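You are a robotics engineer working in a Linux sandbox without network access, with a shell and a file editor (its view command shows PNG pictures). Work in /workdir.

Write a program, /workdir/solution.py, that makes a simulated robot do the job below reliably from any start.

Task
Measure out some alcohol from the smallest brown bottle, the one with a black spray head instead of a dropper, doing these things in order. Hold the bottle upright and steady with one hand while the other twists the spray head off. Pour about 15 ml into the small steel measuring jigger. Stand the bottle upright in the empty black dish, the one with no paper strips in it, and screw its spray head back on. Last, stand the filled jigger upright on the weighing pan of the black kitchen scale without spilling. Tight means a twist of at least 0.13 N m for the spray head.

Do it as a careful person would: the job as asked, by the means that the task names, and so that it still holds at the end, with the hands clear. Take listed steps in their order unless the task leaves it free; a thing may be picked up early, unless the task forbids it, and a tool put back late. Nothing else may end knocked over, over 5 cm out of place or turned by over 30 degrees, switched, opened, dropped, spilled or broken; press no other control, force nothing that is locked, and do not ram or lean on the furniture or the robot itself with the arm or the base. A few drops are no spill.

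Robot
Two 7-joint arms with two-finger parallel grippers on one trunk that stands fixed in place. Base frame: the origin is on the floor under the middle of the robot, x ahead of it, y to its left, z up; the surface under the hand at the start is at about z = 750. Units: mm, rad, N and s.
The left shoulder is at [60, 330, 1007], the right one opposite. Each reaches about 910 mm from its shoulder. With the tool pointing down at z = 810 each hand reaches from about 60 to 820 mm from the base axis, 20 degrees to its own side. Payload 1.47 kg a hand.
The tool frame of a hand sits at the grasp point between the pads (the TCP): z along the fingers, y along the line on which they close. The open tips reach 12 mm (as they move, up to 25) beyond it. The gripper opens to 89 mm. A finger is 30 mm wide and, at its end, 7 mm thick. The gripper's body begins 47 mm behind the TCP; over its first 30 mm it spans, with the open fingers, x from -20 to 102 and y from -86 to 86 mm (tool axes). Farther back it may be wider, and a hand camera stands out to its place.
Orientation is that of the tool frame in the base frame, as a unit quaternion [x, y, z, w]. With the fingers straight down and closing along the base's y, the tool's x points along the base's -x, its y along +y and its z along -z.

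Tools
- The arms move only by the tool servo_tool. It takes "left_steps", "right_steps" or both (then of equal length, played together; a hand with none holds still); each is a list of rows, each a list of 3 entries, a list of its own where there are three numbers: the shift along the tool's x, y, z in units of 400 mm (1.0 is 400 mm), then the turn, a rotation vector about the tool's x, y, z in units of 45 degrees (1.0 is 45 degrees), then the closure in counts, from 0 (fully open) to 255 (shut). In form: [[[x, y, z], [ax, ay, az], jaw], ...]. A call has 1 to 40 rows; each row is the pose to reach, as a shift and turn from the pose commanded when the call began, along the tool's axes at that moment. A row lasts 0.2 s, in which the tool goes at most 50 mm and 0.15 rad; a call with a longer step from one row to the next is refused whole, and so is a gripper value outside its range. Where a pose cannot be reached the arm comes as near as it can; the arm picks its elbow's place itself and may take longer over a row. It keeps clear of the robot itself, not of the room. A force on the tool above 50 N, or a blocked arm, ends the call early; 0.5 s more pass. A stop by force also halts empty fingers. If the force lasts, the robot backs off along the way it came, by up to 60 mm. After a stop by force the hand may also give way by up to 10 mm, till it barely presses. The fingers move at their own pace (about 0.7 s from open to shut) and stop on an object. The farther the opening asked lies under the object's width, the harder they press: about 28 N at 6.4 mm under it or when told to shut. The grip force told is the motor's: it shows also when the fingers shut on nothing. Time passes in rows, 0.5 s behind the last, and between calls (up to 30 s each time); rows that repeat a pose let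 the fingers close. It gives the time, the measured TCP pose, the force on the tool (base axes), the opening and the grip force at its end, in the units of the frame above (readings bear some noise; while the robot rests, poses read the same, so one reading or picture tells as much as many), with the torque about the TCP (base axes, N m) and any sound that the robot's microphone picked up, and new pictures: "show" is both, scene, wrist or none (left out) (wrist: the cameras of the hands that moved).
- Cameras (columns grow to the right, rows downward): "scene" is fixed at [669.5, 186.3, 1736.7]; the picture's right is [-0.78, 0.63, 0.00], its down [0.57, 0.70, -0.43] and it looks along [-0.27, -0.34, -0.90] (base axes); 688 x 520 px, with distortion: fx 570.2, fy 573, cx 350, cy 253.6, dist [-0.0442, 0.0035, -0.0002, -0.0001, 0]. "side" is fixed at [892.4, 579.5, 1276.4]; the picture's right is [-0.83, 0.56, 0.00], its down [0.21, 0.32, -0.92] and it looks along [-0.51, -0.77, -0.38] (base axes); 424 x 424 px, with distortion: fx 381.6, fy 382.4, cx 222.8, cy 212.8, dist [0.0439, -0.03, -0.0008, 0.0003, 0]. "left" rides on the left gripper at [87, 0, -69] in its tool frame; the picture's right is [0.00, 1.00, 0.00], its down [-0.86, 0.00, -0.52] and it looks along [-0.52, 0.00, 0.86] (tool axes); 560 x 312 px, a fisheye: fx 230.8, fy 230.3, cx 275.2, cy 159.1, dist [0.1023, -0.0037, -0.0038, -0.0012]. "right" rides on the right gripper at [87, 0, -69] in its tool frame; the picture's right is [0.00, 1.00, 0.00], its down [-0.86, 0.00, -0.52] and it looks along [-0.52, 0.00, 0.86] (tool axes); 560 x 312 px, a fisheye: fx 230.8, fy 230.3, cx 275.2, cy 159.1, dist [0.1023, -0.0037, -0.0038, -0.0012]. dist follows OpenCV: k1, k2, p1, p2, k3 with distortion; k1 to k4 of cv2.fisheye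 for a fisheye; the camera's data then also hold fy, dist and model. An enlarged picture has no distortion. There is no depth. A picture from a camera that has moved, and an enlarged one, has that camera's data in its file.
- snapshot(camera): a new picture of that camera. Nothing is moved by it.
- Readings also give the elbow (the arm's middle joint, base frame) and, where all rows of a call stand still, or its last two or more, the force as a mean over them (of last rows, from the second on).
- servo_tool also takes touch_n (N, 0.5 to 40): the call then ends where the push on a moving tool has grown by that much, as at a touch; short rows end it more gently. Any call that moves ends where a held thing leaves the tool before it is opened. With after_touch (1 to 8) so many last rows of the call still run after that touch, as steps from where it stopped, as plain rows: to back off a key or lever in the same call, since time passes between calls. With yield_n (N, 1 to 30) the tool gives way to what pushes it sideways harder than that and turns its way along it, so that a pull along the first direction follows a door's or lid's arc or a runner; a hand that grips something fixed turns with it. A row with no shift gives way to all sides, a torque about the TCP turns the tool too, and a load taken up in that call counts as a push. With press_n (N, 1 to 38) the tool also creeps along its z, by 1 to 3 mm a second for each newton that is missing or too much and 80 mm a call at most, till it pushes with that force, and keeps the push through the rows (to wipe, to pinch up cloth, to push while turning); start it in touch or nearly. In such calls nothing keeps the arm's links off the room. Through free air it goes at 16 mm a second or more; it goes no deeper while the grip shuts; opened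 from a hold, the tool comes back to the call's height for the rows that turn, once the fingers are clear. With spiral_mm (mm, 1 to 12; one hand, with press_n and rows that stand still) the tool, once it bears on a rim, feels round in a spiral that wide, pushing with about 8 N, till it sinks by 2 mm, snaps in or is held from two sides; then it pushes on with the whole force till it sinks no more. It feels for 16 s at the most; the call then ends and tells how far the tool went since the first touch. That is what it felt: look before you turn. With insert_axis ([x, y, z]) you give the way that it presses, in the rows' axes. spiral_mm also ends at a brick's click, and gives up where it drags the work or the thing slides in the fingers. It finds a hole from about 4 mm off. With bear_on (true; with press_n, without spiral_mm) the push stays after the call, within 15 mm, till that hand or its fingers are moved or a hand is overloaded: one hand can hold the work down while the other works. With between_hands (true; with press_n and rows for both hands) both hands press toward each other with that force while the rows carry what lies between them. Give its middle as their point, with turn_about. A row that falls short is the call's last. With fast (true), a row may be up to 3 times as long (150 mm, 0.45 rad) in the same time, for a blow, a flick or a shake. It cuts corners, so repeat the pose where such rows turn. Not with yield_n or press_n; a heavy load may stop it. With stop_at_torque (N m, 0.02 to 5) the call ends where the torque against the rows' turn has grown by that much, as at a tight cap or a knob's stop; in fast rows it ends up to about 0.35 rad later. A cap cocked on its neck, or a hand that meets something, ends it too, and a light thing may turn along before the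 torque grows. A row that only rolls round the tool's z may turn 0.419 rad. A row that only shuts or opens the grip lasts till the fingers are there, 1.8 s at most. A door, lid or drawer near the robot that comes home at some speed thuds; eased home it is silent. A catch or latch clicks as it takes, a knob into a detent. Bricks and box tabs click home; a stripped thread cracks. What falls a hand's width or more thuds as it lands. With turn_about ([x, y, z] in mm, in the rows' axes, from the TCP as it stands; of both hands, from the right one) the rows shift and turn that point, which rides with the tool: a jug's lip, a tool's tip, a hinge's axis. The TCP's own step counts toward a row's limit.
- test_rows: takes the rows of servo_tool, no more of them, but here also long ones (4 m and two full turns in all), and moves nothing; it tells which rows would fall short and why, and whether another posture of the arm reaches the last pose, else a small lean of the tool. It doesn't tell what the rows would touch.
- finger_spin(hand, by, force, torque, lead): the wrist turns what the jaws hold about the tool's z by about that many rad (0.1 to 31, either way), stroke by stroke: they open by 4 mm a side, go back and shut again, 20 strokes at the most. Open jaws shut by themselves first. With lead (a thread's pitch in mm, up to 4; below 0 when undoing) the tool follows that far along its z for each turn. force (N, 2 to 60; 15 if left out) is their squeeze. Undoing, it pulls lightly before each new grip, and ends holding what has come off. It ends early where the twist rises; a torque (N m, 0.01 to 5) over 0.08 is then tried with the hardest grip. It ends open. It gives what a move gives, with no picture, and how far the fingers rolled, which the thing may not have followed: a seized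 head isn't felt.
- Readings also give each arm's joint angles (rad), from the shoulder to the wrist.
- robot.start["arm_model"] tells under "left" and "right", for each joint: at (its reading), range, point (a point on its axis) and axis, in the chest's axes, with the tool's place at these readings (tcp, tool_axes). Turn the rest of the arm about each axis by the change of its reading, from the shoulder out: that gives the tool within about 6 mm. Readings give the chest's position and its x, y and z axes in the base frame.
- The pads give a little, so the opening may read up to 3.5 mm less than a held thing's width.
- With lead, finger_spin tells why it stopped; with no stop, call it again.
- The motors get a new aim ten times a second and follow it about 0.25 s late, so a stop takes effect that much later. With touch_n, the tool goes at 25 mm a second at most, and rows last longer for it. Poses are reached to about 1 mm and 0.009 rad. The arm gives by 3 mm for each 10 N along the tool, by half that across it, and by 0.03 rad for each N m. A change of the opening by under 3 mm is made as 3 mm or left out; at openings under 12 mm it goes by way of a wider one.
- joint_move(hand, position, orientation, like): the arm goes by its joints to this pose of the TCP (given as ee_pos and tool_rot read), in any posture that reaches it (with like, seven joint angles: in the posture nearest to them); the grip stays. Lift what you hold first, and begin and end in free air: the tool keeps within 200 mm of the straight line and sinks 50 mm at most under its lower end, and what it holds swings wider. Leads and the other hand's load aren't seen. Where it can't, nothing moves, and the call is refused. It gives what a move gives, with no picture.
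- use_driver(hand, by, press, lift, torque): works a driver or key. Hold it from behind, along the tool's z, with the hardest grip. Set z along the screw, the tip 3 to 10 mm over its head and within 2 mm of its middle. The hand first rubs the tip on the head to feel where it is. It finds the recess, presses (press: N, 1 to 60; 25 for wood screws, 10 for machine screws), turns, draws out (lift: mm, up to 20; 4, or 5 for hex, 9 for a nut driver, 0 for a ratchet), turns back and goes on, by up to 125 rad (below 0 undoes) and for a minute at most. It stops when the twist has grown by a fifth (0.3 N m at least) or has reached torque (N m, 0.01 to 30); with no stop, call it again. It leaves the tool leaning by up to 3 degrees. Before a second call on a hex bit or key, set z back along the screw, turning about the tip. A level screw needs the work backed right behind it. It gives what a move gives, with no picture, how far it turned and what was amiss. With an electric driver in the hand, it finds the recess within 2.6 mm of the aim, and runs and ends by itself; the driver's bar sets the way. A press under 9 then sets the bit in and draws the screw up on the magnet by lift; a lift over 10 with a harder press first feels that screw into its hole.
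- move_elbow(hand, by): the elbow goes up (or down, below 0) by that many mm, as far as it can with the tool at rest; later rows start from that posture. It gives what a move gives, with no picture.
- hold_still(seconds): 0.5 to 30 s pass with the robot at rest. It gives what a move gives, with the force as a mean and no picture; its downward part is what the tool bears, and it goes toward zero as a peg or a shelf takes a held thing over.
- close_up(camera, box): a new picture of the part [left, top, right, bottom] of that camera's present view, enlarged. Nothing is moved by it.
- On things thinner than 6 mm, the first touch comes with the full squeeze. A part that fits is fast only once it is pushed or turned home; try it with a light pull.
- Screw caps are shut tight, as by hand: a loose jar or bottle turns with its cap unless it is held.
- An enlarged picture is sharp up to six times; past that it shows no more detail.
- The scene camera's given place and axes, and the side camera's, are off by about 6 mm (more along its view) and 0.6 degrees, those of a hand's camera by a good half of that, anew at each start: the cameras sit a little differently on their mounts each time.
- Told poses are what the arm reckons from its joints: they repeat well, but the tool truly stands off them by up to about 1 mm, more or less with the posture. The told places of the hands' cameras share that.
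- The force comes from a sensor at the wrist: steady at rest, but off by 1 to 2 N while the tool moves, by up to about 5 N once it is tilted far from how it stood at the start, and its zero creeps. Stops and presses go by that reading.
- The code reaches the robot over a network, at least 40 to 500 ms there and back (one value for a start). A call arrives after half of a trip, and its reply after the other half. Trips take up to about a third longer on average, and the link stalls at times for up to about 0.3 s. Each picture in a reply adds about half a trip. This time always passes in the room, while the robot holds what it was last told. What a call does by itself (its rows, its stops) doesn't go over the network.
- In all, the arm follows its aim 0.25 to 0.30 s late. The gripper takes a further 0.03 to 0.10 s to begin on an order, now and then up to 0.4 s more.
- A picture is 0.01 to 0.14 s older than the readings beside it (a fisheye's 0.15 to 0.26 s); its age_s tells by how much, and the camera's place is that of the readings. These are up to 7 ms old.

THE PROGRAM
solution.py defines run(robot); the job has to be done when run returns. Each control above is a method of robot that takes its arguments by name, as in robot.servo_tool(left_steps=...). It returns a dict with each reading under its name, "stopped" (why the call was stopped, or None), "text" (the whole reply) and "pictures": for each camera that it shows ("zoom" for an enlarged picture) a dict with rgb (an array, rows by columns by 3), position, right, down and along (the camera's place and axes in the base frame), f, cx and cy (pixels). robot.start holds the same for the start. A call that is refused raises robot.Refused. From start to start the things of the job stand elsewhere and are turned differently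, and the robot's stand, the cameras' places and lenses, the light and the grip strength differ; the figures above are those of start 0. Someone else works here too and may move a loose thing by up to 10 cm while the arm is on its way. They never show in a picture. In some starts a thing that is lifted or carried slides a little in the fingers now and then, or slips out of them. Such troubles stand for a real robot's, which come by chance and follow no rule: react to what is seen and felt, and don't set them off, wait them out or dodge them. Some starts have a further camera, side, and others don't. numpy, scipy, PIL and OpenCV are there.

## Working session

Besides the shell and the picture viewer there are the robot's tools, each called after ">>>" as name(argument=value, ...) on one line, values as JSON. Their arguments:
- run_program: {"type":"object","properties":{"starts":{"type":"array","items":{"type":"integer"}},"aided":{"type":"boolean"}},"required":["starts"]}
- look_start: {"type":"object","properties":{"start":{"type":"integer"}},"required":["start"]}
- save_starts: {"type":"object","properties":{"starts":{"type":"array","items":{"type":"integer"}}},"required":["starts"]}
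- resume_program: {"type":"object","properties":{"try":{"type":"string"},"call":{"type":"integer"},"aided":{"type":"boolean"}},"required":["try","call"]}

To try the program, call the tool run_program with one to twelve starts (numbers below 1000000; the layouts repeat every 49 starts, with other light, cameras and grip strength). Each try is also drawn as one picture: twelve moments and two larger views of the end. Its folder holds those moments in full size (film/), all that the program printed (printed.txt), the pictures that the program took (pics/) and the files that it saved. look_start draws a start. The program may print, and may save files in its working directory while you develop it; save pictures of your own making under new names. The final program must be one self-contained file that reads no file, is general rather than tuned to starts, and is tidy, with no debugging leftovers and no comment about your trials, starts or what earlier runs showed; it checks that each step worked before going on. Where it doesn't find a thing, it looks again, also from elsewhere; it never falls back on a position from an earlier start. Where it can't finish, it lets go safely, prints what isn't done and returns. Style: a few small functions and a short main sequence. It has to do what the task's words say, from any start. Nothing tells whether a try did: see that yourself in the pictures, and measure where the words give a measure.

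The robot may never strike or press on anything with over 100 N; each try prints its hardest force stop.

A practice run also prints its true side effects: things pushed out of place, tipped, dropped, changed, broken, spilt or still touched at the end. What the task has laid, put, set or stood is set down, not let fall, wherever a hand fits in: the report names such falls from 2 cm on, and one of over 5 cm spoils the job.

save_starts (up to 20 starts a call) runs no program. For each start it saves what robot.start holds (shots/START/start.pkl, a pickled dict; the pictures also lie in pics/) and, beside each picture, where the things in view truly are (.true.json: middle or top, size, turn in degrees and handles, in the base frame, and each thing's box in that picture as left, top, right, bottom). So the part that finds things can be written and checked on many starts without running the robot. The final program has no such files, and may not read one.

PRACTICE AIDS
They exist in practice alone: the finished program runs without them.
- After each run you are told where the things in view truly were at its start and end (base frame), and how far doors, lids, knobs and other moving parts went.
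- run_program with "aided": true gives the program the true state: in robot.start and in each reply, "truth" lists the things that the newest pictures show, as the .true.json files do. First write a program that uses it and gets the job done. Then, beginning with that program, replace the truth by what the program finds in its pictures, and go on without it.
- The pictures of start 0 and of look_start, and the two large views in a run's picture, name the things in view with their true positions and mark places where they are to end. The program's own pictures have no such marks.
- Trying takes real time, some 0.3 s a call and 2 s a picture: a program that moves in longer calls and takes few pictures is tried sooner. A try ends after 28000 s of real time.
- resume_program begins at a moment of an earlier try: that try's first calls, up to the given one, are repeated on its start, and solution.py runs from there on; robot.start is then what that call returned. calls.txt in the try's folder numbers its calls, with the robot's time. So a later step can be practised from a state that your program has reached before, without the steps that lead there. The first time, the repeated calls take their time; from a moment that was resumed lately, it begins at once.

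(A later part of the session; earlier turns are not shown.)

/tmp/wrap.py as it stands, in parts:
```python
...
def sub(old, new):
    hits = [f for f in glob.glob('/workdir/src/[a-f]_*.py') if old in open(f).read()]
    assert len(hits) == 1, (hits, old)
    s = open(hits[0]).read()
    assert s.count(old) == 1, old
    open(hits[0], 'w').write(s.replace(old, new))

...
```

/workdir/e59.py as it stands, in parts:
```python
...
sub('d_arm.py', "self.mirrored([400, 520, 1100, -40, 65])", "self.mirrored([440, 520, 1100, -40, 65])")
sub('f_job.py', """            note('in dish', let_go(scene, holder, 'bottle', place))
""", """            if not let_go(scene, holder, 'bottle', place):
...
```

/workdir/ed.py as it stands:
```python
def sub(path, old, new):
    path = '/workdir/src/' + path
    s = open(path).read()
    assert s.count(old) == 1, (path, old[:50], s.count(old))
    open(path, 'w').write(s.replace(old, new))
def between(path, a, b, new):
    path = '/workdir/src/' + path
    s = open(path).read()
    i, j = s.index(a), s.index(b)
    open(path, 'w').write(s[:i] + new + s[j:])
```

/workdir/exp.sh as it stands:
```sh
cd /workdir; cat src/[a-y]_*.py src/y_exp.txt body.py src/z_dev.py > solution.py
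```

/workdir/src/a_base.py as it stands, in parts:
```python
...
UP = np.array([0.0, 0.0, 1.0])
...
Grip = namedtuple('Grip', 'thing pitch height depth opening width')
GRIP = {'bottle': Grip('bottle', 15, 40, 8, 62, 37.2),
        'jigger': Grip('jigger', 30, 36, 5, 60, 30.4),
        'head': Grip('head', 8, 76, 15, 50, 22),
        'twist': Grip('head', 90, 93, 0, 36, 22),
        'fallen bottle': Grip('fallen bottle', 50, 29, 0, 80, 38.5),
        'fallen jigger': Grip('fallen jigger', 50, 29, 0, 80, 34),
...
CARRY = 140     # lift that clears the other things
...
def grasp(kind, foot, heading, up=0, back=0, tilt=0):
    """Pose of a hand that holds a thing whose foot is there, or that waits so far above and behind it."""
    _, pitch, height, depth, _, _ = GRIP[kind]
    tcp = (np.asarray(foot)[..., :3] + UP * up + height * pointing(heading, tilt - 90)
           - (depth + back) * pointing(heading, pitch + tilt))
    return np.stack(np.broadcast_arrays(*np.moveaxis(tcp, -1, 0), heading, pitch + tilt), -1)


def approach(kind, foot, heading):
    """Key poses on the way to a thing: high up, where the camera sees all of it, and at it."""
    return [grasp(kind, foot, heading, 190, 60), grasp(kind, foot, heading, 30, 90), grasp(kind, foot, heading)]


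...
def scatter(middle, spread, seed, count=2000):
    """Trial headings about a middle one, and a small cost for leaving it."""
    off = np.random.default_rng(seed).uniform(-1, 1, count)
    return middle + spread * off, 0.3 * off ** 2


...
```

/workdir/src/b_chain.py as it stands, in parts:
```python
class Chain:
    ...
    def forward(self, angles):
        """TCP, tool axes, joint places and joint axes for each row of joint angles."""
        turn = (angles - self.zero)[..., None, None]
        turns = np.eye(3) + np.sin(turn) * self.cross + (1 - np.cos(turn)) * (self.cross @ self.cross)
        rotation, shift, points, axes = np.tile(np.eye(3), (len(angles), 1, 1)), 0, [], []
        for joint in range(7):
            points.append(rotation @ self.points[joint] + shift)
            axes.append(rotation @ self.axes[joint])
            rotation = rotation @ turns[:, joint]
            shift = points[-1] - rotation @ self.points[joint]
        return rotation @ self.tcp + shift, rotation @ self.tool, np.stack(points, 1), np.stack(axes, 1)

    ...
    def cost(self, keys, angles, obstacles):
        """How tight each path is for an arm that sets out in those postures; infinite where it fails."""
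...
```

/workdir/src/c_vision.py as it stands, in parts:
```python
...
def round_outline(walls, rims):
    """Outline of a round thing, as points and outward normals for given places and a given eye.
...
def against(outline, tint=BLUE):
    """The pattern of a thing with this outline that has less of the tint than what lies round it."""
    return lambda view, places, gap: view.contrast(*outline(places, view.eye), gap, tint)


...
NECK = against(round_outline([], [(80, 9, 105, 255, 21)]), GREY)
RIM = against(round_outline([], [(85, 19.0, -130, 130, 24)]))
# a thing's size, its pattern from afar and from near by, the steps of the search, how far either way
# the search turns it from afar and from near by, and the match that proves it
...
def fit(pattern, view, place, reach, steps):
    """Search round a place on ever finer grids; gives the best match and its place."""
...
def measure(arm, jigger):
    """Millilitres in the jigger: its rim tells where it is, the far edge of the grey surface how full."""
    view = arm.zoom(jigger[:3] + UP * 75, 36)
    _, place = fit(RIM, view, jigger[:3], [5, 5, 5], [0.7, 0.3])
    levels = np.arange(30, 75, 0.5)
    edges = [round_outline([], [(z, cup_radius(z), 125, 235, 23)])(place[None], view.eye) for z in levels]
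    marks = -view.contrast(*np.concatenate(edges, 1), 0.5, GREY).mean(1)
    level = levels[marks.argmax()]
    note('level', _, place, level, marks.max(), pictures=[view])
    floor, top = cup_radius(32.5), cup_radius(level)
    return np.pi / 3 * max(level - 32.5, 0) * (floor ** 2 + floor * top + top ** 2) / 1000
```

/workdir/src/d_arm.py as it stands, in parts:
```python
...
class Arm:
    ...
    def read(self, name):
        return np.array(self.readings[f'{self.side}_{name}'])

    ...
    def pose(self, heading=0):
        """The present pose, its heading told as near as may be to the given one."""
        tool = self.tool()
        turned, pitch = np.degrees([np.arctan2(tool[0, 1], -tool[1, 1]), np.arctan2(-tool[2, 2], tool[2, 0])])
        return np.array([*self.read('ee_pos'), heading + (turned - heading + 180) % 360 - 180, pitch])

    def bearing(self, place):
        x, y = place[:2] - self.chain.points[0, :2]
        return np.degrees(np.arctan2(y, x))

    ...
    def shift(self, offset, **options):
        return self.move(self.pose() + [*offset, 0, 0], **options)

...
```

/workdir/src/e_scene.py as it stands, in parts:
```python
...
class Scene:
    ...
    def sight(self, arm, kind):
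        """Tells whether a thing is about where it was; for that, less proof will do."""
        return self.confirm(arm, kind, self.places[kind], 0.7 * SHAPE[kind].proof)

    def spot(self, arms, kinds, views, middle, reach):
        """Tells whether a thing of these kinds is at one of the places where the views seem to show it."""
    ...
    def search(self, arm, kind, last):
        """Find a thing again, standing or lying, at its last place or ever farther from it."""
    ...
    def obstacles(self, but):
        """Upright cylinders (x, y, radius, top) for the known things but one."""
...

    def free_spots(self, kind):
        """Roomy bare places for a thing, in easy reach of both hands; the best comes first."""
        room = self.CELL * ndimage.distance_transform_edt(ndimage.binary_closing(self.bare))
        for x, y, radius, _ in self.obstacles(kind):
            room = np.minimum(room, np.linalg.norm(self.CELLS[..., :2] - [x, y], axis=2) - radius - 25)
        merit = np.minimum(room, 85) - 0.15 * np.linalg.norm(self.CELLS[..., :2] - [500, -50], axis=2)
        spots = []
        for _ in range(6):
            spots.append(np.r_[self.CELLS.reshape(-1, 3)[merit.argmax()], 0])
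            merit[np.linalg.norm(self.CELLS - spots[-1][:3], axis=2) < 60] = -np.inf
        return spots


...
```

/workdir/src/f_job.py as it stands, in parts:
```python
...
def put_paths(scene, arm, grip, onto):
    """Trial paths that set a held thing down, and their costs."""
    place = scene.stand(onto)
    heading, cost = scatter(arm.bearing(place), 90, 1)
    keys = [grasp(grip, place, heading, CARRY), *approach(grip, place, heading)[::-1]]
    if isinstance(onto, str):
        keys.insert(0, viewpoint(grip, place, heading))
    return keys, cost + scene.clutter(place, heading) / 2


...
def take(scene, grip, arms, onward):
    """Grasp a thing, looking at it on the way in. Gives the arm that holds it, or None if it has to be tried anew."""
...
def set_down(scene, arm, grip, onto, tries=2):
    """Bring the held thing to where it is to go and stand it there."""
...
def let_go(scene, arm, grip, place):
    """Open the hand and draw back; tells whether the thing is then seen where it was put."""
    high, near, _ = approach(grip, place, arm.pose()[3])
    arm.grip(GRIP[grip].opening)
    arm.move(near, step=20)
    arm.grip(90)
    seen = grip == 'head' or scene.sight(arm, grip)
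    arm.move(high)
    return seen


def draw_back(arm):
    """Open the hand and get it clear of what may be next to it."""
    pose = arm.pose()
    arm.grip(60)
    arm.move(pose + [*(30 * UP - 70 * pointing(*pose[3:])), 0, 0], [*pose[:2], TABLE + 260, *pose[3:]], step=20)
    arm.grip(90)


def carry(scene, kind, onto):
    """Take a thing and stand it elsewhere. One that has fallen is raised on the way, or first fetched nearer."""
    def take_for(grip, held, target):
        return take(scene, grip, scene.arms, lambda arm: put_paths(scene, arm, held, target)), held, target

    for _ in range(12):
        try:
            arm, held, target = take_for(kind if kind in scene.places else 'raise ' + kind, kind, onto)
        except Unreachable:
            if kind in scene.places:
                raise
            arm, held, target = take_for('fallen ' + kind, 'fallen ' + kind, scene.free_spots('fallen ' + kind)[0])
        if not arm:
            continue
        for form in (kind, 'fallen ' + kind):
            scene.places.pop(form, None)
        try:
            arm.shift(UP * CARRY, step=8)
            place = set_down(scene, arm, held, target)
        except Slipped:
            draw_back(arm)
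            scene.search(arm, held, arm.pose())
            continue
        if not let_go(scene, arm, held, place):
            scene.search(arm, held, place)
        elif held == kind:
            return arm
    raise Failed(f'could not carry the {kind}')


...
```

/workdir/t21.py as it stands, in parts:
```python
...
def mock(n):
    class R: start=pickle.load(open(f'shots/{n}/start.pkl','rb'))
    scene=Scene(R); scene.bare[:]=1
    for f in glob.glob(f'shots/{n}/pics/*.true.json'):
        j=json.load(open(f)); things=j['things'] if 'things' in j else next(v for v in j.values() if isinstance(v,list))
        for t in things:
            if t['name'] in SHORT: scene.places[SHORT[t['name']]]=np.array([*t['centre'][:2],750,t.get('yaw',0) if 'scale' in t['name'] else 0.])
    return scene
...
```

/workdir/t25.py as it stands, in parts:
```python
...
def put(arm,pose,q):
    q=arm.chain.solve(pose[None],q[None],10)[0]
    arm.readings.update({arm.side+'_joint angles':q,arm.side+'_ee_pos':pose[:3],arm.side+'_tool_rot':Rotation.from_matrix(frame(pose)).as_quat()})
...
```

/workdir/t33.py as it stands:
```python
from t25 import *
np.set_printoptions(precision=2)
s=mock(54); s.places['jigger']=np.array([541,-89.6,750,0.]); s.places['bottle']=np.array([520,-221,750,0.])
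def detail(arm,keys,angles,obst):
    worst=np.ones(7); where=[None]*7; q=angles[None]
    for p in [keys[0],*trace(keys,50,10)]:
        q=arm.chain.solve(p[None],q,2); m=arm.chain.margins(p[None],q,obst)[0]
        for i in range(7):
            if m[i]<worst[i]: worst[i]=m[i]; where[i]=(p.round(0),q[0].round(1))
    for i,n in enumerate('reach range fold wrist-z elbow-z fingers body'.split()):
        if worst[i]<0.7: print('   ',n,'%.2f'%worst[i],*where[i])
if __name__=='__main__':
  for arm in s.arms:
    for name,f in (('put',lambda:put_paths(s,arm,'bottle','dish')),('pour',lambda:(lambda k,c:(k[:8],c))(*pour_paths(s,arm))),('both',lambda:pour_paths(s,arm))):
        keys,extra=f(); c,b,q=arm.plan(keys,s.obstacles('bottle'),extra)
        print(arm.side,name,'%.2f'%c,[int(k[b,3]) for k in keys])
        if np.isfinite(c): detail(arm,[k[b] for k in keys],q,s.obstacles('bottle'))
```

```bash
cd /workdir && cat src/y_exp.txt; ls shots | tr '\n' ' '; cat > /tmp/e.py <<'EOF'
exec(open('/tmp/wrap.py').read().split('sub("""')[0])
sub("""RIM = against(round_outline([], [(85, 19.0, -130, 130, 24)]))
""", """RIM, WHOLE_RIM = (against(round_outline([], [(85, 19.0, -arc, arc, 24)])) for arc in (130, 165))
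""")
sub("""fit(RIM, view, jigger[:3], [5, 5, 5]""", """fit(WHOLE_RIM, view, jigger[:3], [5, 5, 5]""")
sub("""'jigger': Grip('jigger', 30, 36, 5, 60, 30.4),""", """'jigger': Grip('jigger', 30, 36, 5, 60, 32),""")
sub("""    heading, cost = scatter(arm.bearing(place), 90, 1)
""", """    heading, cost = scatter(arm.bearing(place), 15 if 'fallen' in grip else 90, 1)
""")
sub("""    seen = grip == 'head' or scene.sight(arm, grip)
""", """    seen = grip == 'head' or scene.sight(arm, GRIP[grip].thing)
""")
sub("""    def take_for(grip, held, target):
        return take(scene, grip, scene.arms, lambda arm: put_paths(scene, arm, held, target)), held, target

    for _ in range(12):
        try:
            arm, held, target = take_for(kind if kind in scene.places else 'raise ' + kind, kind, onto)
        except Unreachable:
            if kind in scene.places:
                raise
            arm, held, target = take_for('fallen ' + kind, 'fallen ' + kind, scene.free_spots('fallen ' + kind)[0])
        if not arm:
            continue
        for form in (kind, 'fallen ' + kind):
            scene.places.pop(form, None)
        try:
            arm.shift(UP * CARRY, step=8)
            place = set_down(scene, arm, held, target)
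        except Slipped:
            draw_back(arm)
            scene.search(arm, held, arm.pose())
            continue
        if not let_go(scene, arm, held, place):
            scene.search(arm, held, place)
""", """    def take_for(grip, held, target):
        return take(scene, grip, scene.arms, lambda arm: put_paths(scene, arm, held, target)), held, target

    for _ in range(12):
        stands = kind in scene.places
        try:
            arm, held, target = take_for(kind if stands else 'raise ' + kind, kind, onto)
        except Unreachable:
            if stands:
                raise
            arm, held, target = take_for('fallen ' + kind, 'fallen ' + kind, scene.free_spots()[0])
        if not arm:
            continue
        for form in (kind, 'fallen ' + kind):
            scene.places.pop(form, None)
        if stands and kind == 'jigger' and arm.read('opening') > 32.5 and not isinstance(onto, str):
            held = 'raise jigger'  # not its waist: it stands upside down, so it is laid on its side first
        try:
            arm.shift(UP * CARRY, step=8)
            place = set_down(scene, arm, held, target)
        except Slipped:
            draw_back(arm)
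            scene.search(arm, GRIP[held].thing, arm.pose())
            continue
        if not let_go(scene, arm, held, place):
            scene.search(arm, GRIP[held].thing, place)
""")
sub("""    def free_spots(self, kind):
        \"\"\"Roomy bare places for a thing, in easy reach of both hands; the best comes first.\"\"\"""",
"""    def free_spots(self, kind=None):
        \"\"\"Roomy bare places in easy reach of both hands, the best first. The thing named is not in its own way.\"\"\"""")
EOF
python /tmp/e.py; grep -h " w 3[0-4]\.[0-9]" runs/06[1234]_*/log.txt | grep " 30\.[0-9]\] F\| 29\.[0-9]\] F\| 30\. *\] F" | sed 's/.* w \([0-9.]*\) .*/\1/' | sort | uniq -c
```

```text
def resumed(robot, _, run_dir):
    import pickle
    old = pickle.load(open('/workdir/shots/%s/start.pkl' % run_dir.split('start')[1], 'rb'))
    now, robot.start = robot.start, old
    scene = Scene(robot)
    for a in scene.arms:
        a.readings.update(now); a.jaw = 255 if a.read('gripper_force') > 5 else float(np.clip(255 * (1 - a.read('opening') / 88.8), 0, 255))
    import glob
    seen = []
    for f in sorted(glob.glob('/workdir/runs/%s/view*.pkl' % run_dir)):
        w, t, p = pickle.load(open(f, 'rb'))
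        if w[0] == 'lookout':
            seen += [View(a, b) for a, b in p]
        if w[0] == 'fine' and w[2] > 0.4: scene.places[w[1]] = w[3]
    scene.chart(seen[:4])
    return scene
0 1 10 11 12 13 14 15 16 17 18 19 2 20 21 22 23 24 25 26 27 28 29 3 30 31 32 33 34 35 36 37 38 39 4 5 54 6 60 7 8 9      30 30.0
      6 30.1
     12 30.2
     27 30.3
    196 30.4
     29 30.5
     63 30.7
     71 30.8
     15 30.9
     12 31.0
      2 31.3
      4 31.7
      4 33.2
      1 34.0
      4 34.3
```

>>> save_starts(starts=[107])

```text
shots/107: start.pkl, pics/000_scene.true.json, pics/000_right.true.json, pics/000_left.true.json, pics/000_side.true.json
```

```bash
cd /workdir && cat > /tmp/e.py <<'EOF'
import sys; sys.path.insert(0,'/workdir')
from ed import *
between('f_job.py', 'def carry(', '''        try:
            arm.shift(UP * CARRY, step=8)
            place = set_down(scene, arm, held, target)''', '''def pick_up(scene, kind, onto):
    """Take a thing for the next leg of its way. Gives the arm that has it, if any, how to set it down and where.

    One that has fallen is raised on the way, or first fetched nearer. An empty jigger that is too wide where its
    waist should be stands upside down, and is first laid on its side.
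    """
    def take_for(grip, held, target):
        return take(scene, grip, scene.arms, lambda arm: put_paths(scene, arm, held, target)), held, target

    if kind in scene.places:
        arm, held, target = take_for(kind, kind, onto)
        upside_down = arm and kind == 'jigger' and not isinstance(onto, str) and arm.read('opening') > 32.5
        return arm, 'raise jigger' if upside_down else held, target
    with suppress(Unreachable):
        return take_for('raise ' + kind, kind, onto)
    return take_for('fallen ' + kind, 'fallen ' + kind, scene.free_spots()[0])


def carry(scene, kind, onto):
    """Stand a thing elsewhere, and fetch it again if it slips or falls over; gives the arm that did it."""
    for _ in range(12):
        arm, held, target = pick_up(scene, kind, onto)
        if not arm:
            continue
        for form in (kind, 'fallen ' + kind):
            scene.places.pop(form, None)
''')
EOF
python /tmp/e.py; cat > body.py <<'EOF'


def run(robot):
    scene = resumed(robot, None, '064_start107')
    scene.places.pop('fallen jigger'); scene.places.pop('jigger')
    arm = scene.arms[1]
    scene.search(arm, 'jigger', arm.pose())
    carry(scene, 'jigger', scene.free_spots('jigger')[0])
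EOF
sh exp.sh; python -c "import solution"; sed -n 27,30p runs/064_start107/calls.txt | cut -c1-150; sed -n 106,110p runs/064_start107/calls.txt | cut -c1-150
```

```text
27 55.5 s servo_tool
28 59.0 s servo_tool
29 60.7 s servo_tool
30 63.7 s joint_move
106 237.4 s servo_tool
107 239.9 s servo_tool
108 241.6 s servo_tool
109 244.1 s joint_move
110 244.4 s snapshot
```

>>> resume_program(try="064_start107", call=108, aided=true)

```text
start 107: the program ran to its end; ended at 391 s after 61 calls; force stops 0; side effects: none; picture: runs/066_start107/film.png
truly, at the start (base frame, mm): spray bottle middle [725.0, -144.0, 790.0], turned -50.0 degrees; jigger middle [706.0, 121.0, 793.0], turned 142.0 degrees; empty dish middle [321.0, -231.0, 765.0], turned 114.0 degrees; kitchen scale pan top [388.0, 130.0, 768.0], turned -90.0 degrees; kitchen scale middle [370.0, 130.0, 759.0], turned -90.0 degrees; kitchen scale tare button middle [284.0, 75.0, 769.0], slid to -0.0 (shut 0.0, open 2.0); spray button middle [725.0, -144.0, 854.0], slid to -0.0 (shut 0.0, open 4.0); spray head middle [725.0, -144.0, 801.0], turned -50.0 degrees; record card middle [598.0, 114.0, 751.0], turned -88.0 degrees
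truly, at the end (base frame, mm): spray bottle middle [725.0, -144.0, 790.0], turned -50.0 degrees; jigger middle [517.0, -61.0, 793.0], turned 143.0 degrees; empty dish middle [321.0, -231.0, 765.0], turned 114.0 degrees; kitchen scale pan top [388.0, 130.0, 768.0], turned -90.0 degrees; kitchen scale middle [370.0, 130.0, 759.0], turned -90.0 degrees; kitchen scale tare button middle [284.0, 75.0, 769.0], slid to -0.0 (shut 0.0, open 2.0); spray button middle [725.0, -144.0, 854.0], slid to -0.0 (shut 0.0, open 4.0); record card middle [598.0, 114.0, 751.0], turned -88.0 degrees; spray head middle [725.0, -144.0, 801.0], turned -50.0 degrees; paper straw middle [695.0, 16.0, 754.0], turned -92.0 degrees; used glove middle [591.0, 398.0, 764.0]; ink pad middle [560.0, 675.0, 758.0], turned -90.0 degrees; wipe sachet middle [759.0, 17.0, 751.0], turned 172.0 degrees; scent menu middle [620.0, 397.0, 751.0], turned -88.0 degrees; rubber stamp middle [495.0, 785.0, 789.0], turned -90.0 degrees; scent strip middle [733.0, -299.0, 783.0], turned -120.0 degrees
truly, parts that move: kitchen scale tare button slides from 0 (shut) to 2 (open) mm: -0 at the start, -0 to -0 on the way, -0 at the end; spray button slides from 0 (shut) to 4 (open) mm: -0 at the start, -0 to -0 on the way, -0 at the end
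```

>>> resume_program(try="064_start107", call=29, aided=true)

```text
start 107: the program ran to its end; ended at 151 s after 33 calls; force stops 0; side effects: jigger tipped; jigger is still touched; picture: runs/067_start107/film.png
truly, at the start (base frame, mm): spray bottle middle [725.0, -144.0, 790.0], turned -50.0 degrees; jigger middle [706.0, 121.0, 793.0], turned 142.0 degrees; empty dish middle [321.0, -231.0, 765.0], turned 114.0 degrees; kitchen scale pan top [388.0, 130.0, 768.0], turned -90.0 degrees; kitchen scale middle [370.0, 130.0, 759.0], turned -90.0 degrees; kitchen scale tare button middle [284.0, 75.0, 769.0], slid to -0.0 (shut 0.0, open 2.0); spray button middle [725.0, -144.0, 854.0], slid to -0.0 (shut 0.0, open 4.0); spray head middle [725.0, -144.0, 801.0], turned -50.0 degrees; record card middle [598.0, 114.0, 751.0], turned -88.0 degrees
truly, at the end (base frame, mm): spray bottle middle [725.0, -144.0, 790.0], turned -50.0 degrees; jigger middle [624.0, -55.0, 909.0], turned 108.0 degrees; empty dish middle [321.0, -231.0, 765.0], turned 114.0 degrees; kitchen scale pan top [388.0, 130.0, 768.0], turned -90.0 degrees; spray button middle [725.0, -144.0, 854.0], slid to -0.0 (shut 0.0, open 4.0); spray head middle [725.0, -144.0, 801.0], turned -50.0 degrees; paper straw middle [695.0, 16.0, 754.0], turned -92.0 degrees; wipe sachet middle [759.0, 17.0, 751.0], turned 172.0 degrees; record card middle [598.0, 114.0, 751.0], turned -88.0 degrees; crumpled tissue middle [790.0, 97.0, 763.0]; scent strip middle [853.0, 17.0, 770.0], turned -157.0 degrees; scent strip middle [733.0, -299.0, 783.0], turned -120.0 degrees; dish with the black cherry strip middle [768.0, -261.0, 765.0], turned -90.0 degrees; scent strip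 middle [871.0, -9.0, 781.0], turned -121.0 degrees; scent strip middle [762.0, -303.0, 779.0], turned -100.0 degrees; dish with the vanilla bean strip middle [870.0, 36.0, 765.0], turned -90.0 degrees
truly, parts that move: kitchen scale tare button slides from 0 (shut) to 2 (open) mm: -0 at the start, -0 to -0 on the way, -0 at the end; spray button slides from 0 (shut) to 4 (open) mm: -0 at the start, -0 to -0 on the way, -0 at the end
FAILED no way to bring the fallen jigger where it should go
```

```bash
cd /workdir && ls runs | tail -4; cut -c1-200 runs/066_start107/log.txt | sed 's/ q \[[^]]*\]//' | grep -v "snaps\|close"; echo ------; cut -c1-220 runs/067_start107/log.txt | grep -v "snaps\|close"
```

```text
064_start116
064_start117
066_start107
067_start107
1 239.5 r joint [ 489.2 -136.   980.2   18.7   79.6] F [ 0.1  0.2 -0.1] Tz 0.01 w 88.8  
3 241.5 r joint [471.2 -24.2 979.4  42.7  72.5] F [0.  0.3 0.2] Tz 0.01 w 88.8  
# rough fallen jigger (0.62 [ 468.3   97.5 -102. ]) (0.49 [426.3  61.5   0. ]) (0.49 [372.3 -64.5  42. ]) (0.47 [570.3  73.5   6. ]) (0.46 [366.3  61.5   0. ]) (0.45 [540.3 109.5 -84. ]) v1
# rough jigger (0.71 [426.3 -58.5   0. ]) (0.38 [ 678.3 -102.5    0. ]) v2
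# fine jigger 0.74 [427.  -59.5 750.    0. ] v3
# plan jigger [427.  -59.5 750.    0. ] ((0.52 left -9.66) (0.47 right 92.98))
6 256.8 r joint [ 429.7 -116.  1008.6   93.2   30. ] F [ 0.1  0.2 -0.5] Tz 0.06 w 88.8  
7 None r test_ every row is in reach
# fine jigger 0.85 [428.4 -59.2 750.    0. ] v4
9 259.9 r servo [ 432.  -141.7  863.4   92.7   29.7] F [0.2 0.6 0. ] Tz 0.07 w 88.8  
# fine jigger 0.82 [428.  -58.5 750.    0. ] v5
11 262.3 r servo [ 431.8 -141.5  863.6   92.7   29.7] F [0.  0.4 0. ] Tz 0.05 w 60.1  
12 264.6 r servo [428.7 -63.8 787.9  93.   30.3] F [ 0.   0.1 -0.2] Tz 0.04 w 60.1  
13 266.3 r servo [428.7 -63.3 788.   93.   30.3] F [ 0.3  0.5 -0.4] Tz 0.07 w 34.3   bottle[725, -144, 750, 0, -50] jigger[428, -59, 750, 180, 80] dish[321, -231
14 269.0 r servo [428.4 -63.5 857.7  93.   30.3] F [-0.4  0.5 -0.4] Tz -0.01 w 0.0 stopped in row 10 (right hand): the held thing left the tool; the comm  jigger
15 270.7 r servo [428.5 -63.5 857.4  93.   30.3] F [-0.2  0.4 -0.2] Tz 0.03 w 60.1  
16 274.1 r servo [ 428.3  -63.2 1010.7   93.    30.2] F [0.1 0.3 0. ] Tz 0.07 w 60.1  
17 275.8 r servo [ 428.3  -63.4 1010.6   92.9   30.2] F [ 0.1  0.3 -0.1] Tz 0.05 w 88.8  
18 278.8 r joint [ 401.8 -153.   980.1   35.9   77.1] F [ 0.1  0.4 -0.4] Tz 0.01 w 88.8  
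20 281.5 r joint [392.4 -33.9 980.4  47.7  72.5] F [0.2 0.5 0. ] Tz 0.01 w 88.8  
# rough fallen jigger (0.71 [ 416.3    2.6 -102. ]) (0.60 [278.3  86.6  90. ]) (0.54 [464.3  86.6  78. ]) (0.53 [320.3  56.6 174. ]) | true [420, -3, 747, 90, -11] v6
# rough jigger | true [420, -3, 747, 90, -11] v7
# fine fallen jigger 0.75 [ 420.5    2.6  750.  -101.4] | true [420, -3, 747, 90, -11] v8
# plan raise jigger [ 420.5    2.6  750.  -101.4] ((0.67 left -102.21) (0.64 right -101.70)) | true [420, -3, 747, 90, -11]
23 300.4 r joint [ 414.1  -29.2 1022.6 -101.7  119.8] F [ 0.1  0.4 -0.3] Tz 0.03 w 88.8  
24 None r test_ every row is in reach
# fine fallen jigger 0.47 [420.5   3.8 750.   77.4] | true [420, -3, 747, 90, -11] v9
26 304.5 r servo [ 410.7  -43.6  888.8 -101.6  119.9] F [0.  0.3 0.1] Tz 0.03 w 88.8  
# fine fallen jigger 0.58 [421.7   5.6 750.  -99.6] | true [420, -3, 747, 90, -11] v10
28 308.3 r servo [ 410.7  -43.7  888.8 -101.7  120.3] F [0.1 0.4 0.1] Tz 0.03 w 56.1  
29 310.9 r servo [421.1   2.5 780.3 -99.8 119.9] F [-0.1  0.4 -0.1] Tz 0.02 w 56.1   jigger[406, -74, 743, 90, -6]
30 312.6 r servo [420.9   2.4 780.3 -99.8 119.9] F [-0.1  0.6 -0.2] Tz 0.01 w 0.0   jigger[406, -74, 743, 90, -5]
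31 314.5 r servo [421.    2.4 780.3 -99.8 119.9] F [ 0.1  0.3 -0.2] Tz 0.04 w 88.8  
32 316.8 r servo [ 410.4  -43.4  889.3 -101.8  120. ] F [-0.1  0.5 -0.2] Tz 0.03 w 88.8  
33 318.7 r servo [ 414.5  -29.  1022.7 -101.8  119.8] F [ 0.1  0.7 -0.1] Tz 0.03 w 88.8  
# plan raise jigger [421.7   5.6 750.  -99.6] ((0.66 left -100.41) (0.57 right -99.90)) | true [406, -74, 743, 90, -5]
34 322.4 r joint [ 415.9  -26.  1022.5  -99.9  119.8] F [ 0.1  0.3 -0.3] Tz 0.03 w 88.8  
35 None r test_ every row is in reach
# fine fallen jigger 0.22 [432.5  33.8 750.   48.6] | true [406, -74, 743, 90, -5] v11
37 326.0 r servo [ 416.3  -27.2 1022.4 -100.   120.2] F [ 0.   0.2 -0.3] Tz 0.03 w 88.8  
38 329.2 r joint [402.3 -75.4 979.7  31.1  79.5] F [ 0.1  0.3 -0.1] Tz 0.0 w 88.8  
40 331.1 r joint [389.6  33.3 980.2  53.9  72.8] F [0.  0.2 0. ] Tz 0.02 w 88.8  
# rough fallen jigger (0.82 [ 403.7  -66.4 -102. ]) (0.63 [277.7 149.6  90. ]) (0.59 [ 469.7  101.6 -102. ]) (0.54 [ 325.7   59.6 -180. ]) (0.54 [325.7  59.6 180. ]) (0.54 [469.7 161.6 102. ]) | true 
# rough jigger | true [406, -74, 743, 90, -5] v13
# fine fallen jigger 0.82 [405.5 -67.6 750.  -94.8] | true [406, -74, 743, 90, -5] v14
# plan raise jigger [405.5 -67.6 750.  -94.8] ((0.73 left -94.92) (0.69 right -94.27)) | true [406, -74, 743, 90, -5]
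43 349.2 r joint [ 403.2 -100.9 1022.2  -94.2  120. ] F [ 0.1  0.2 -0.2] Tz 0.03 w 88.8  
44 None r test_ every row is in reach
# fine fallen jigger 0.47 [ 405.5  -76.6  750.  -274.8] | true [406, -74, 743, 90, -5] v15
46 353.5 r servo [ 401.9 -113.8  889.5  -94.1  119.9] F [ 0.1  0.1 -0.2] Tz 0.03 w 88.8  
# fine fallen jigger 0.75 [ 406.7  -65.8  750.  -454.8] | true [406, -74, 743, 90, -5] v16
48 356.7 r servo [ 401.9 -113.9  889.7  -94.1  119.9] F [ 0.3  0.1 -0.1] Tz 0.05 w 55.4  
49 359.2 r servo [406.9 -68.7 780.1 -94.4 119.9] F [0.2 0.1 0.1] Tz 0.04 w 55.4  
50 361.0 r servo [406.8 -68.9 780.2 -94.5 119.9] F [0.1 0.2 0. ] Tz 0.04 w 32.3  
51 365.7 r servo [407.3 -68.9 920.4 -94.4 120. ] F [ 0.   0.2 -0.6] Tz 0.02 w 32.3   jigger[406, -74, 883, 90, -6]
52 None r test_ every row is in reach
# bring jigger 0.06 [505.7 -59.3 928.5  -9.   30. ] -94.40 | true [406, -74, 883, 90, -6]
53 372.8 r servo [506.  -59.5 928.8  -9.   30. ] F [ 0.3  0.5 -0.4] Tz -0.04 w 32.3   jigger[516, -62, 891, 1, 143]
54 374.2 r servo [505.9 -59.3 928.8  -9.   30.1] F [ 0.3  0.5 -0.4] Tz -0.04 w 32.3  
55 376.7 r servo [505.2 -59.8 832.7  -9.   30.1] F [ 0.2  0.4 -0.2] Tz -0.02 w 32.3   jigger[515, -62, 795, 1, 143]
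56 382.6 r servo [506.8 -59.3 787.9  -9.   30. ] F [0.2 0.7 0.2] Tz -0.05 w 32.3 stopped in row 26 (right hand): the force on the tool changed by as mu  jigger[5
57 384.1 r servo [506.  -59.  787.9  -9.   30. ] F [0.2 0.4 0.3] Tz -0.03 w 60.4   jigger[517, -61, 750, 0, 143]
58 386.4 r servo [428.7 -47.4 862.7  -9.2  29.9] F [-0.1  0.6  0.1] Tz -0.05 w 60.4  
59 388.0 r servo [428.9 -47.3 862.7  -9.2  29.9] F [-0.1  0.6  0. ] Tz -0.05 w 88.8  
# fine jigger 0.93 [515.3 -60.4 750.    0. ] | true [517, -61, 750, 0, 143] v17
61 390.6 r servo [ 453.6  -50.  1009.7   -9.2   29.8] F [0.  0.1 0.2] Tz 0.01 w 88.8  
------
1 64.0 r joint [ 457.  -139.3  980.    11.1   73.1] F [0.2 0.  0.1] Tz 0.01 w 88.8 q [ 0.6 -0.3 -0.1  2.4 -0.2  0.8  0.4]  
3 66.8 r joint [431.  -27.9 979.7  26.4  65.4] F [0. 0. 0.] Tz 0.02 w 88.8 q [ 0.7 -0.2 -0.   2.4 -0.2  0.6  0.4]  
# rough jigger (0.36 [ 666.4 -183.5    0. ]) | true [595, -69, 746, 90, 81] v1
# rough fallen jigger (0.81 [584.4 -65.5 -12. ]) (0.55 [464.4  84.5  78. ]) (0.50 [428.4  60.5   6. ]) (0.49 [ 356.4   54.5 -168. ]) (0.46 [542.4  96.5  90. ]) | true [595, -69, 746, 90, 81] v2
# fine fallen jigger 0.83 [587.4 -68.5 750.   -9. ] | true [595, -69, 746, 90, 81] v3
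# plan raise jigger [587.4 -68.5 750.   -9. ] ((inf left 348.51) (inf right 348.51)) | true [595, -69, 746, 90, 81]
# plan fallen jigger [587.4 -68.5 750.   -9. ] ((0.73 left -1.40) (2.22 right -16.60)) | true [595, -69, 746, 90, 81]
6 85.2 r joint [ 440.7 -519.3 1100.    40.    65. ] F [0.1 0.1 0. ] Tz 0.02 w 88.8 q [ 0.4 -0.5 -0.8  2.   0.   1.2 -1.1]  
# refused joint_move [ 548.8  -67.6 1015. ] [-0.2  1.4  1.9  1.8 -2.   1.9  1.4] it found no way there; nothing moved
# plan raise jigger [587.4 -68.5 750.   -9. ] ((inf left 348.51) (inf right 348.51)) | true [595, -69, 746, 90, 81]
# plan fallen jigger [587.4 -68.5 750.   -9. ] ((0.86 left 15.60) (2.53 right -15.41)) | true [595, -69, 746, 90, 81]
7 92.5 l joint [ 550.2  -79.1 1014.9   15.7   50.1] F [-0.3  0.1  0.4] Tz 0.0 w 88.8 q [-0.   0.7  1.3  1.6 -1.4  1.5  1.7]  
8 None l test_ every row is in reach
# fine fallen jigger 0.84 [588.6 -67.3 750.   -9. ] | true [595, -69, 746, 90, 81] v4
10 96.5 l servo [531.2 -83.8 878.   15.7  50. ] F [-0.2  0.   0.7] Tz 0.0 w 88.8 q [ 0.   0.9  1.2  1.8 -1.6  1.4  2. ]  
# fine fallen jigger 0.78 [588.6 -68.5 750.   -9. ] | true [595, -69, 746, 90, 81] v5
12 100.0 l servo [531.4 -83.8 878.3  15.7  50. ] F [-0.2  0.2  0.5] Tz -0.01 w 79.9 q [ 0.   0.9  1.2  1.7 -1.6  1.4  2. ]  
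13 102.3 l servo [589.3 -69.6 778.8  15.4  49.9] F [-0.4  0.1  0.5] Tz 0.0 w 79.9 q [ 0.1  1.1  1.   1.6 -1.8  1.2  2. ]  
14 104.4 l servo [589.3 -69.5 778.8  15.4  49.9] F [-0.2  0.2  0.5] Tz -0.01 w 32.3 q [ 0.1  1.1  1.   1.6 -1.8  1.2  2. ]   jigger[597, -67, 747, 90, 103]
15 107.3 l servo [589.  -70.1 862.6  15.4  49.9] F [-0.6  0.1  0.8] Tz -0.01 w 0.0 q [ 0.   0.9  1.1  1.6 -1.6  1.3  1.9] stopped in row 11 (left hand): the held thing left the tool; the comma  jigger[625, -56, 747, 90, 
16 109.1 l servo [589.4 -70.5 862.6  15.4  49.9] F [-0.3  0.   0.5] Tz 0.0 w 60.1 q [ 0.   0.9  1.1  1.6 -1.6  1.3  1.9]  
17 112.0 l servo [ 588.6  -69.8 1010.4   15.2   50. ] F [-0.4  0.1  0.4] Tz -0.01 w 60.1 q [-0.   0.8  1.3  1.5 -1.4  1.4  1.7]  
18 113.7 l servo [ 588.7  -69.8 1010.5   15.2   50. ] F [-0.3  0.1  0.3] Tz -0.01 w 88.8 q [-0.   0.8  1.3  1.5 -1.4  1.4  1.7]  
19 116.0 l joint [ 545.7 -108.8  980.2  -36.    72.5] F [-0.6 -0.2  0.8] Tz 0.02 w 88.8 q [-0.2  0.9  1.4  1.5 -1.1  1.2  0.7]  
21 118.0 l joint [570.5  13.8 980.4 -37.1  79.5] F [-0.2  0.2  0.7] Tz -0.01 w 88.8 q [-0.5  0.9  1.5  1.6 -0.9  1.3  0.4]  
# rough jigger (0.53 [ 712.7 -145.8    0. ]) | true [625, -56, 747, 90, 105] v6
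# rough fallen jigger (0.82 [618.7 -57.8  12. ]) (0.56 [756.7 -21.8  90. ]) (0.54 [648.7  98.2  90. ]) (0.47 [756.7  44.2 -96. ]) | true [625, -56, 747, 90, 105] v7
# fine fallen jigger 0.79 [617.5 -59.  750.   13.8] | true [625, -56, 747, 90, 105] v8
# plan raise jigger [617.5 -59.  750.   13.8] ((inf left 371.31) (inf right 371.31)) | true [625, -56, 747, 90, 105]
# plan fallen jigger [617.5 -59.  750.   13.8] ((0.24 left 19.42) (1.14 right 8.67)) | true [625, -56, 747, 90, 105]
24 133.8 l joint [ 581.2  -71.6 1015.    19.3   50.1] F [-0.3  0.1  0.3] Tz 0.0 w 88.8 q [ 0.1  0.6  1.   1.5 -1.3  1.4  1.7]  
25 None l test_ every row is in reach
# fine fallen jigger 0.80 [618.7 -57.2 750.   15. ] | true [625, -56, 747, 90, 105] v9
27 138.1 l servo [562.7 -78.6 877.6  19.4  49.9] F [-0.2  0.2  0.6] Tz -0.02 w 88.8 q [ 0.2  0.8  0.9  1.6 -1.4  1.2  2. ]  
# fine fallen jigger 0.81 [617.5 -58.4 750.   15. ] | true [625, -56, 747, 90, 105] v10
29 141.9 l servo [562.9 -78.6 878.   19.4  49.9] F [-0.2  0.2  0.6] Tz -0.01 w 79.9 q [ 0.2  0.8  0.9  1.6 -1.4  1.2  2. ]  
30 144.2 l servo [617.7 -58.6 778.9  20.8  50. ] F [-0.3  0.4  0.3] Tz -0.03 w 79.9 q [ 0.2  1.   0.8  1.5 -1.6  1.1  2. ]  
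31 146.3 l servo [617.9 -57.9 779.   20.8  50. ] F [-0.3  0.5  0.8] Tz -0.03 w 32.3 q [ 0.2  1.   0.8  1.5 -1.6  1.1  2. ]   jigger[624, -54, 746, 90, 108]
32 151.0 l servo [617.6 -58.  918.7  20.8  50. ] F [-0.4  0.3 -0.2] Tz -0.02 w 32.3 q [ 0.2  0.8  0.9  1.5 -1.4  1.2  1.8]   jigger[624, -55, 886, 90, 108]
# bring fallen jigger inf [450.  -80.  919.  -46.1  50. ] -339.21 | true [624, -55, 886, 90, 108]
# FAILED no way to bring the fallen jigger where it should go
```

```bash
cd /workdir && cat > t41.py <<'EOF'
from t33 import *
s=mock(9); s.places.pop('jigger'); arm=s.arms[0]
put(arm,np.array([617.6,-58,918.7,20.8,50]),np.array([0.2,0.8,0.9,1.5,-1.4,1.2,1.8]))
print(arm.read('joint angles'), arm.chain.low, arm.chain.high)
place=np.array([450,-80,750,0.])
for h in (-60,-46,-31,-15,0):
    keys=[arm.pose(), grasp('fallen jigger',place,h,CARRY), *approach('fallen jigger',place,h)[::-1]]
    c=arm.chain.cost([k[None] for k in keys],arm.read('joint angles')[None],s.obstacles('fallen jigger'))
    print(h,c); detail(arm,keys,arm.read('joint angles'),s.obstacles('fallen jigger'))
EOF
timeout 300 python t41.py
```

```text
[ 0.16  0.77  0.89  1.5  -1.37  1.24  1.8 ] [-3.05 -2.02 -3.05 -0.05 -3.05 -1.66 -3.05] [3.05 2.06 3.05 3.16 3.05 3.11 3.05]
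-60 [inf]
    reach -12.24 [428. -41. 969. -60.  50.] [ 0.1  0.1  0.5  2.1 -2.3 -0.4  1.9]
    range 0.55 [ 431.  -47. 1015.  -60.   50.] [ 0.4  0.1  0.3  1.8 -2.8 -0.6  2.5]
-46 [inf]
    reach -26.27 [ 423.  -52. 1015.  -46.   50.] [-1.   0.2  1.7  2.3 -1.5  0.1  1.2]
-31 [inf]
    reach -1.50 [406. -54. 924. -31.  50.] [-0.5 -0.1  1.2  2.4 -1.1  0.1  1.3]
-15 [inf]
    reach -3.41 [407. -68. 969. -15.  50.] [-0.3 -0.2  1.2  2.3 -0.7  0.4  1.2]
0 [inf]
    reach -0.32 [ 411.  -80. 1015.    0.   50.] [-0.5 -0.1  1.5  2.1 -0.7  0.8  1.5]
```

```bash
cd /workdir && cat > /tmp/e.py <<'EOF'
exec(open('/tmp/wrap.py').read().split('sub("""')[0])
sub("""scatter(arm.bearing(place), 15 if 'fallen' in grip else 90, 1)""", """scatter(arm.bearing(place), 90, 1)""")
sub("""'fallen ' + kind, scene.free_spots()[0])""", """'fallen ' + kind, min(scene.free_spots()[:3], key=lambda spot: spot[0]))""")
EOF
python /tmp/e.py; sh exp.sh; python -c "import solution"; sed -n 10,14p runs/066_start107/calls.txt; wc -l runs/066_start107/calls.txt
```

```text
10 20.0 s snapshot
11 22.1 s close_up
12 23.7 s close_up
13 29.9 s joint_move
14 32.3 s joint_move
169 runs/066_start107/calls.txt
```

>>> resume_program(try="064_start107", call=29, aided=true)

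```text
start 107: the program ran to its end; ended at 165 s after 44 calls; force stops 0; side effects: none; picture: runs/068_start107/film.png
truly, at the start (base frame, mm): spray bottle middle [725.0, -144.0, 790.0], turned -50.0 degrees; jigger middle [706.0, 121.0, 793.0], turned 142.0 degrees; empty dish middle [321.0, -231.0, 765.0], turned 114.0 degrees; kitchen scale pan top [388.0, 130.0, 768.0], turned -90.0 degrees; kitchen scale middle [370.0, 130.0, 759.0], turned -90.0 degrees; kitchen scale tare button middle [284.0, 75.0, 769.0], slid to -0.0 (shut 0.0, open 2.0); spray button middle [725.0, -144.0, 854.0], slid to -0.0 (shut 0.0, open 4.0); spray head middle [725.0, -144.0, 801.0], turned -50.0 degrees; record card middle [598.0, 114.0, 751.0], turned -88.0 degrees
truly, at the end (base frame, mm): spray bottle middle [725.0, -144.0, 790.0], turned -50.0 degrees; jigger middle [419.0, -72.0, 793.0], turned 159.0 degrees; empty dish middle [321.0, -231.0, 765.0], turned 114.0 degrees; kitchen scale pan top [388.0, 130.0, 768.0], turned -90.0 degrees; spray button middle [725.0, -144.0, 854.0], slid to -0.0 (shut 0.0, open 4.0); spray head middle [725.0, -144.0, 801.0], turned -50.0 degrees; kitchen scale tare button middle [284.0, 75.0, 769.0], slid to -0.0 (shut 0.0, open 2.0); kitchen scale middle [370.0, 130.0, 759.0], turned -90.0 degrees; used glove middle [591.0, 398.0, 764.0]; ink pad middle [560.0, 675.0, 758.0], turned -90.0 degrees; record card middle [598.0, 114.0, 751.0], turned -88.0 degrees; paper straw middle [695.0, 16.0, 754.0], turned -92.0 degrees; scent menu middle [620.0, 397.0, 751.0], turned -88.0 degrees; scent strip middle [733.0, -299.0, 783.0], turned -120.0 degrees; rubber stamp middle [495.0, 785.0, 789.0], turned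 -90.0 degrees; candle jar middle [689.0, -401.0, 798.0], turned -20.0 degrees
truly, parts that move: kitchen scale tare button slides from 0 (shut) to 2 (open) mm: -0 at the start, -0 to -0 on the way, -0 at the end; spray button slides from 0 (shut) to 4 (open) mm: -0 at the start, -0 to -0 on the way, -0 at the end
```

>>> resume_program(try="064_start107", call=135, aided=true)

```text
start 107: the program ran to its end; ended at 405 s after 45 calls; force stops 0; side effects: none; picture: runs/069_start107/film.png
truly, at the start (base frame, mm): spray bottle middle [725.0, -144.0, 790.0], turned -50.0 degrees; jigger middle [706.0, 121.0, 793.0], turned 142.0 degrees; empty dish middle [321.0, -231.0, 765.0], turned 114.0 degrees; kitchen scale pan top [388.0, 130.0, 768.0], turned -90.0 degrees; kitchen scale middle [370.0, 130.0, 759.0], turned -90.0 degrees; kitchen scale tare button middle [284.0, 75.0, 769.0], slid to -0.0 (shut 0.0, open 2.0); spray button middle [725.0, -144.0, 854.0], slid to -0.0 (shut 0.0, open 4.0); spray head middle [725.0, -144.0, 801.0], turned -50.0 degrees; record card middle [598.0, 114.0, 751.0], turned -88.0 degrees
truly, at the end (base frame, mm): spray bottle middle [725.0, -144.0, 790.0], turned -50.0 degrees; jigger middle [513.0, -53.0, 793.0], turned 98.0 degrees; empty dish middle [321.0, -231.0, 765.0], turned 114.0 degrees; kitchen scale pan top [388.0, 130.0, 768.0], turned -90.0 degrees; spray button middle [725.0, -144.0, 854.0], slid to -0.0 (shut 0.0, open 4.0); spray head middle [725.0, -144.0, 801.0], turned -50.0 degrees; paper straw middle [695.0, 16.0, 754.0], turned -92.0 degrees; record card middle [598.0, 114.0, 751.0], turned -88.0 degrees; kitchen scale middle [370.0, 130.0, 759.0], turned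 -90.0 degrees; kitchen scale tare button middle [284.0, 75.0, 769.0], slid to -0.0 (shut 0.0, open 2.0); scent strip middle [733.0, -299.0, 783.0], turned -120.0 degrees; used glove middle [591.0, 398.0, 764.0]; ink pad middle [560.0, 675.0, 758.0], turned -90.0 degrees; wipe sachet middle [759.0, 17.0, 751.0], turned 172.0 degrees; dish with the black cherry strip middle [768.0, -261.0, 765.0], turned -90.0 degrees; scent strip middle [762.0, -303.0, 779.0], turned -100.0 degrees
truly, parts that move: kitchen scale tare button slides from 0 (shut) to 2 (open) mm: -0 at the start, -0 to -0 on the way, -0 at the end; spray button slides from 0 (shut) to 4 (open) mm: -0 at the start, -0 to -0 on the way, -0 at the end
```

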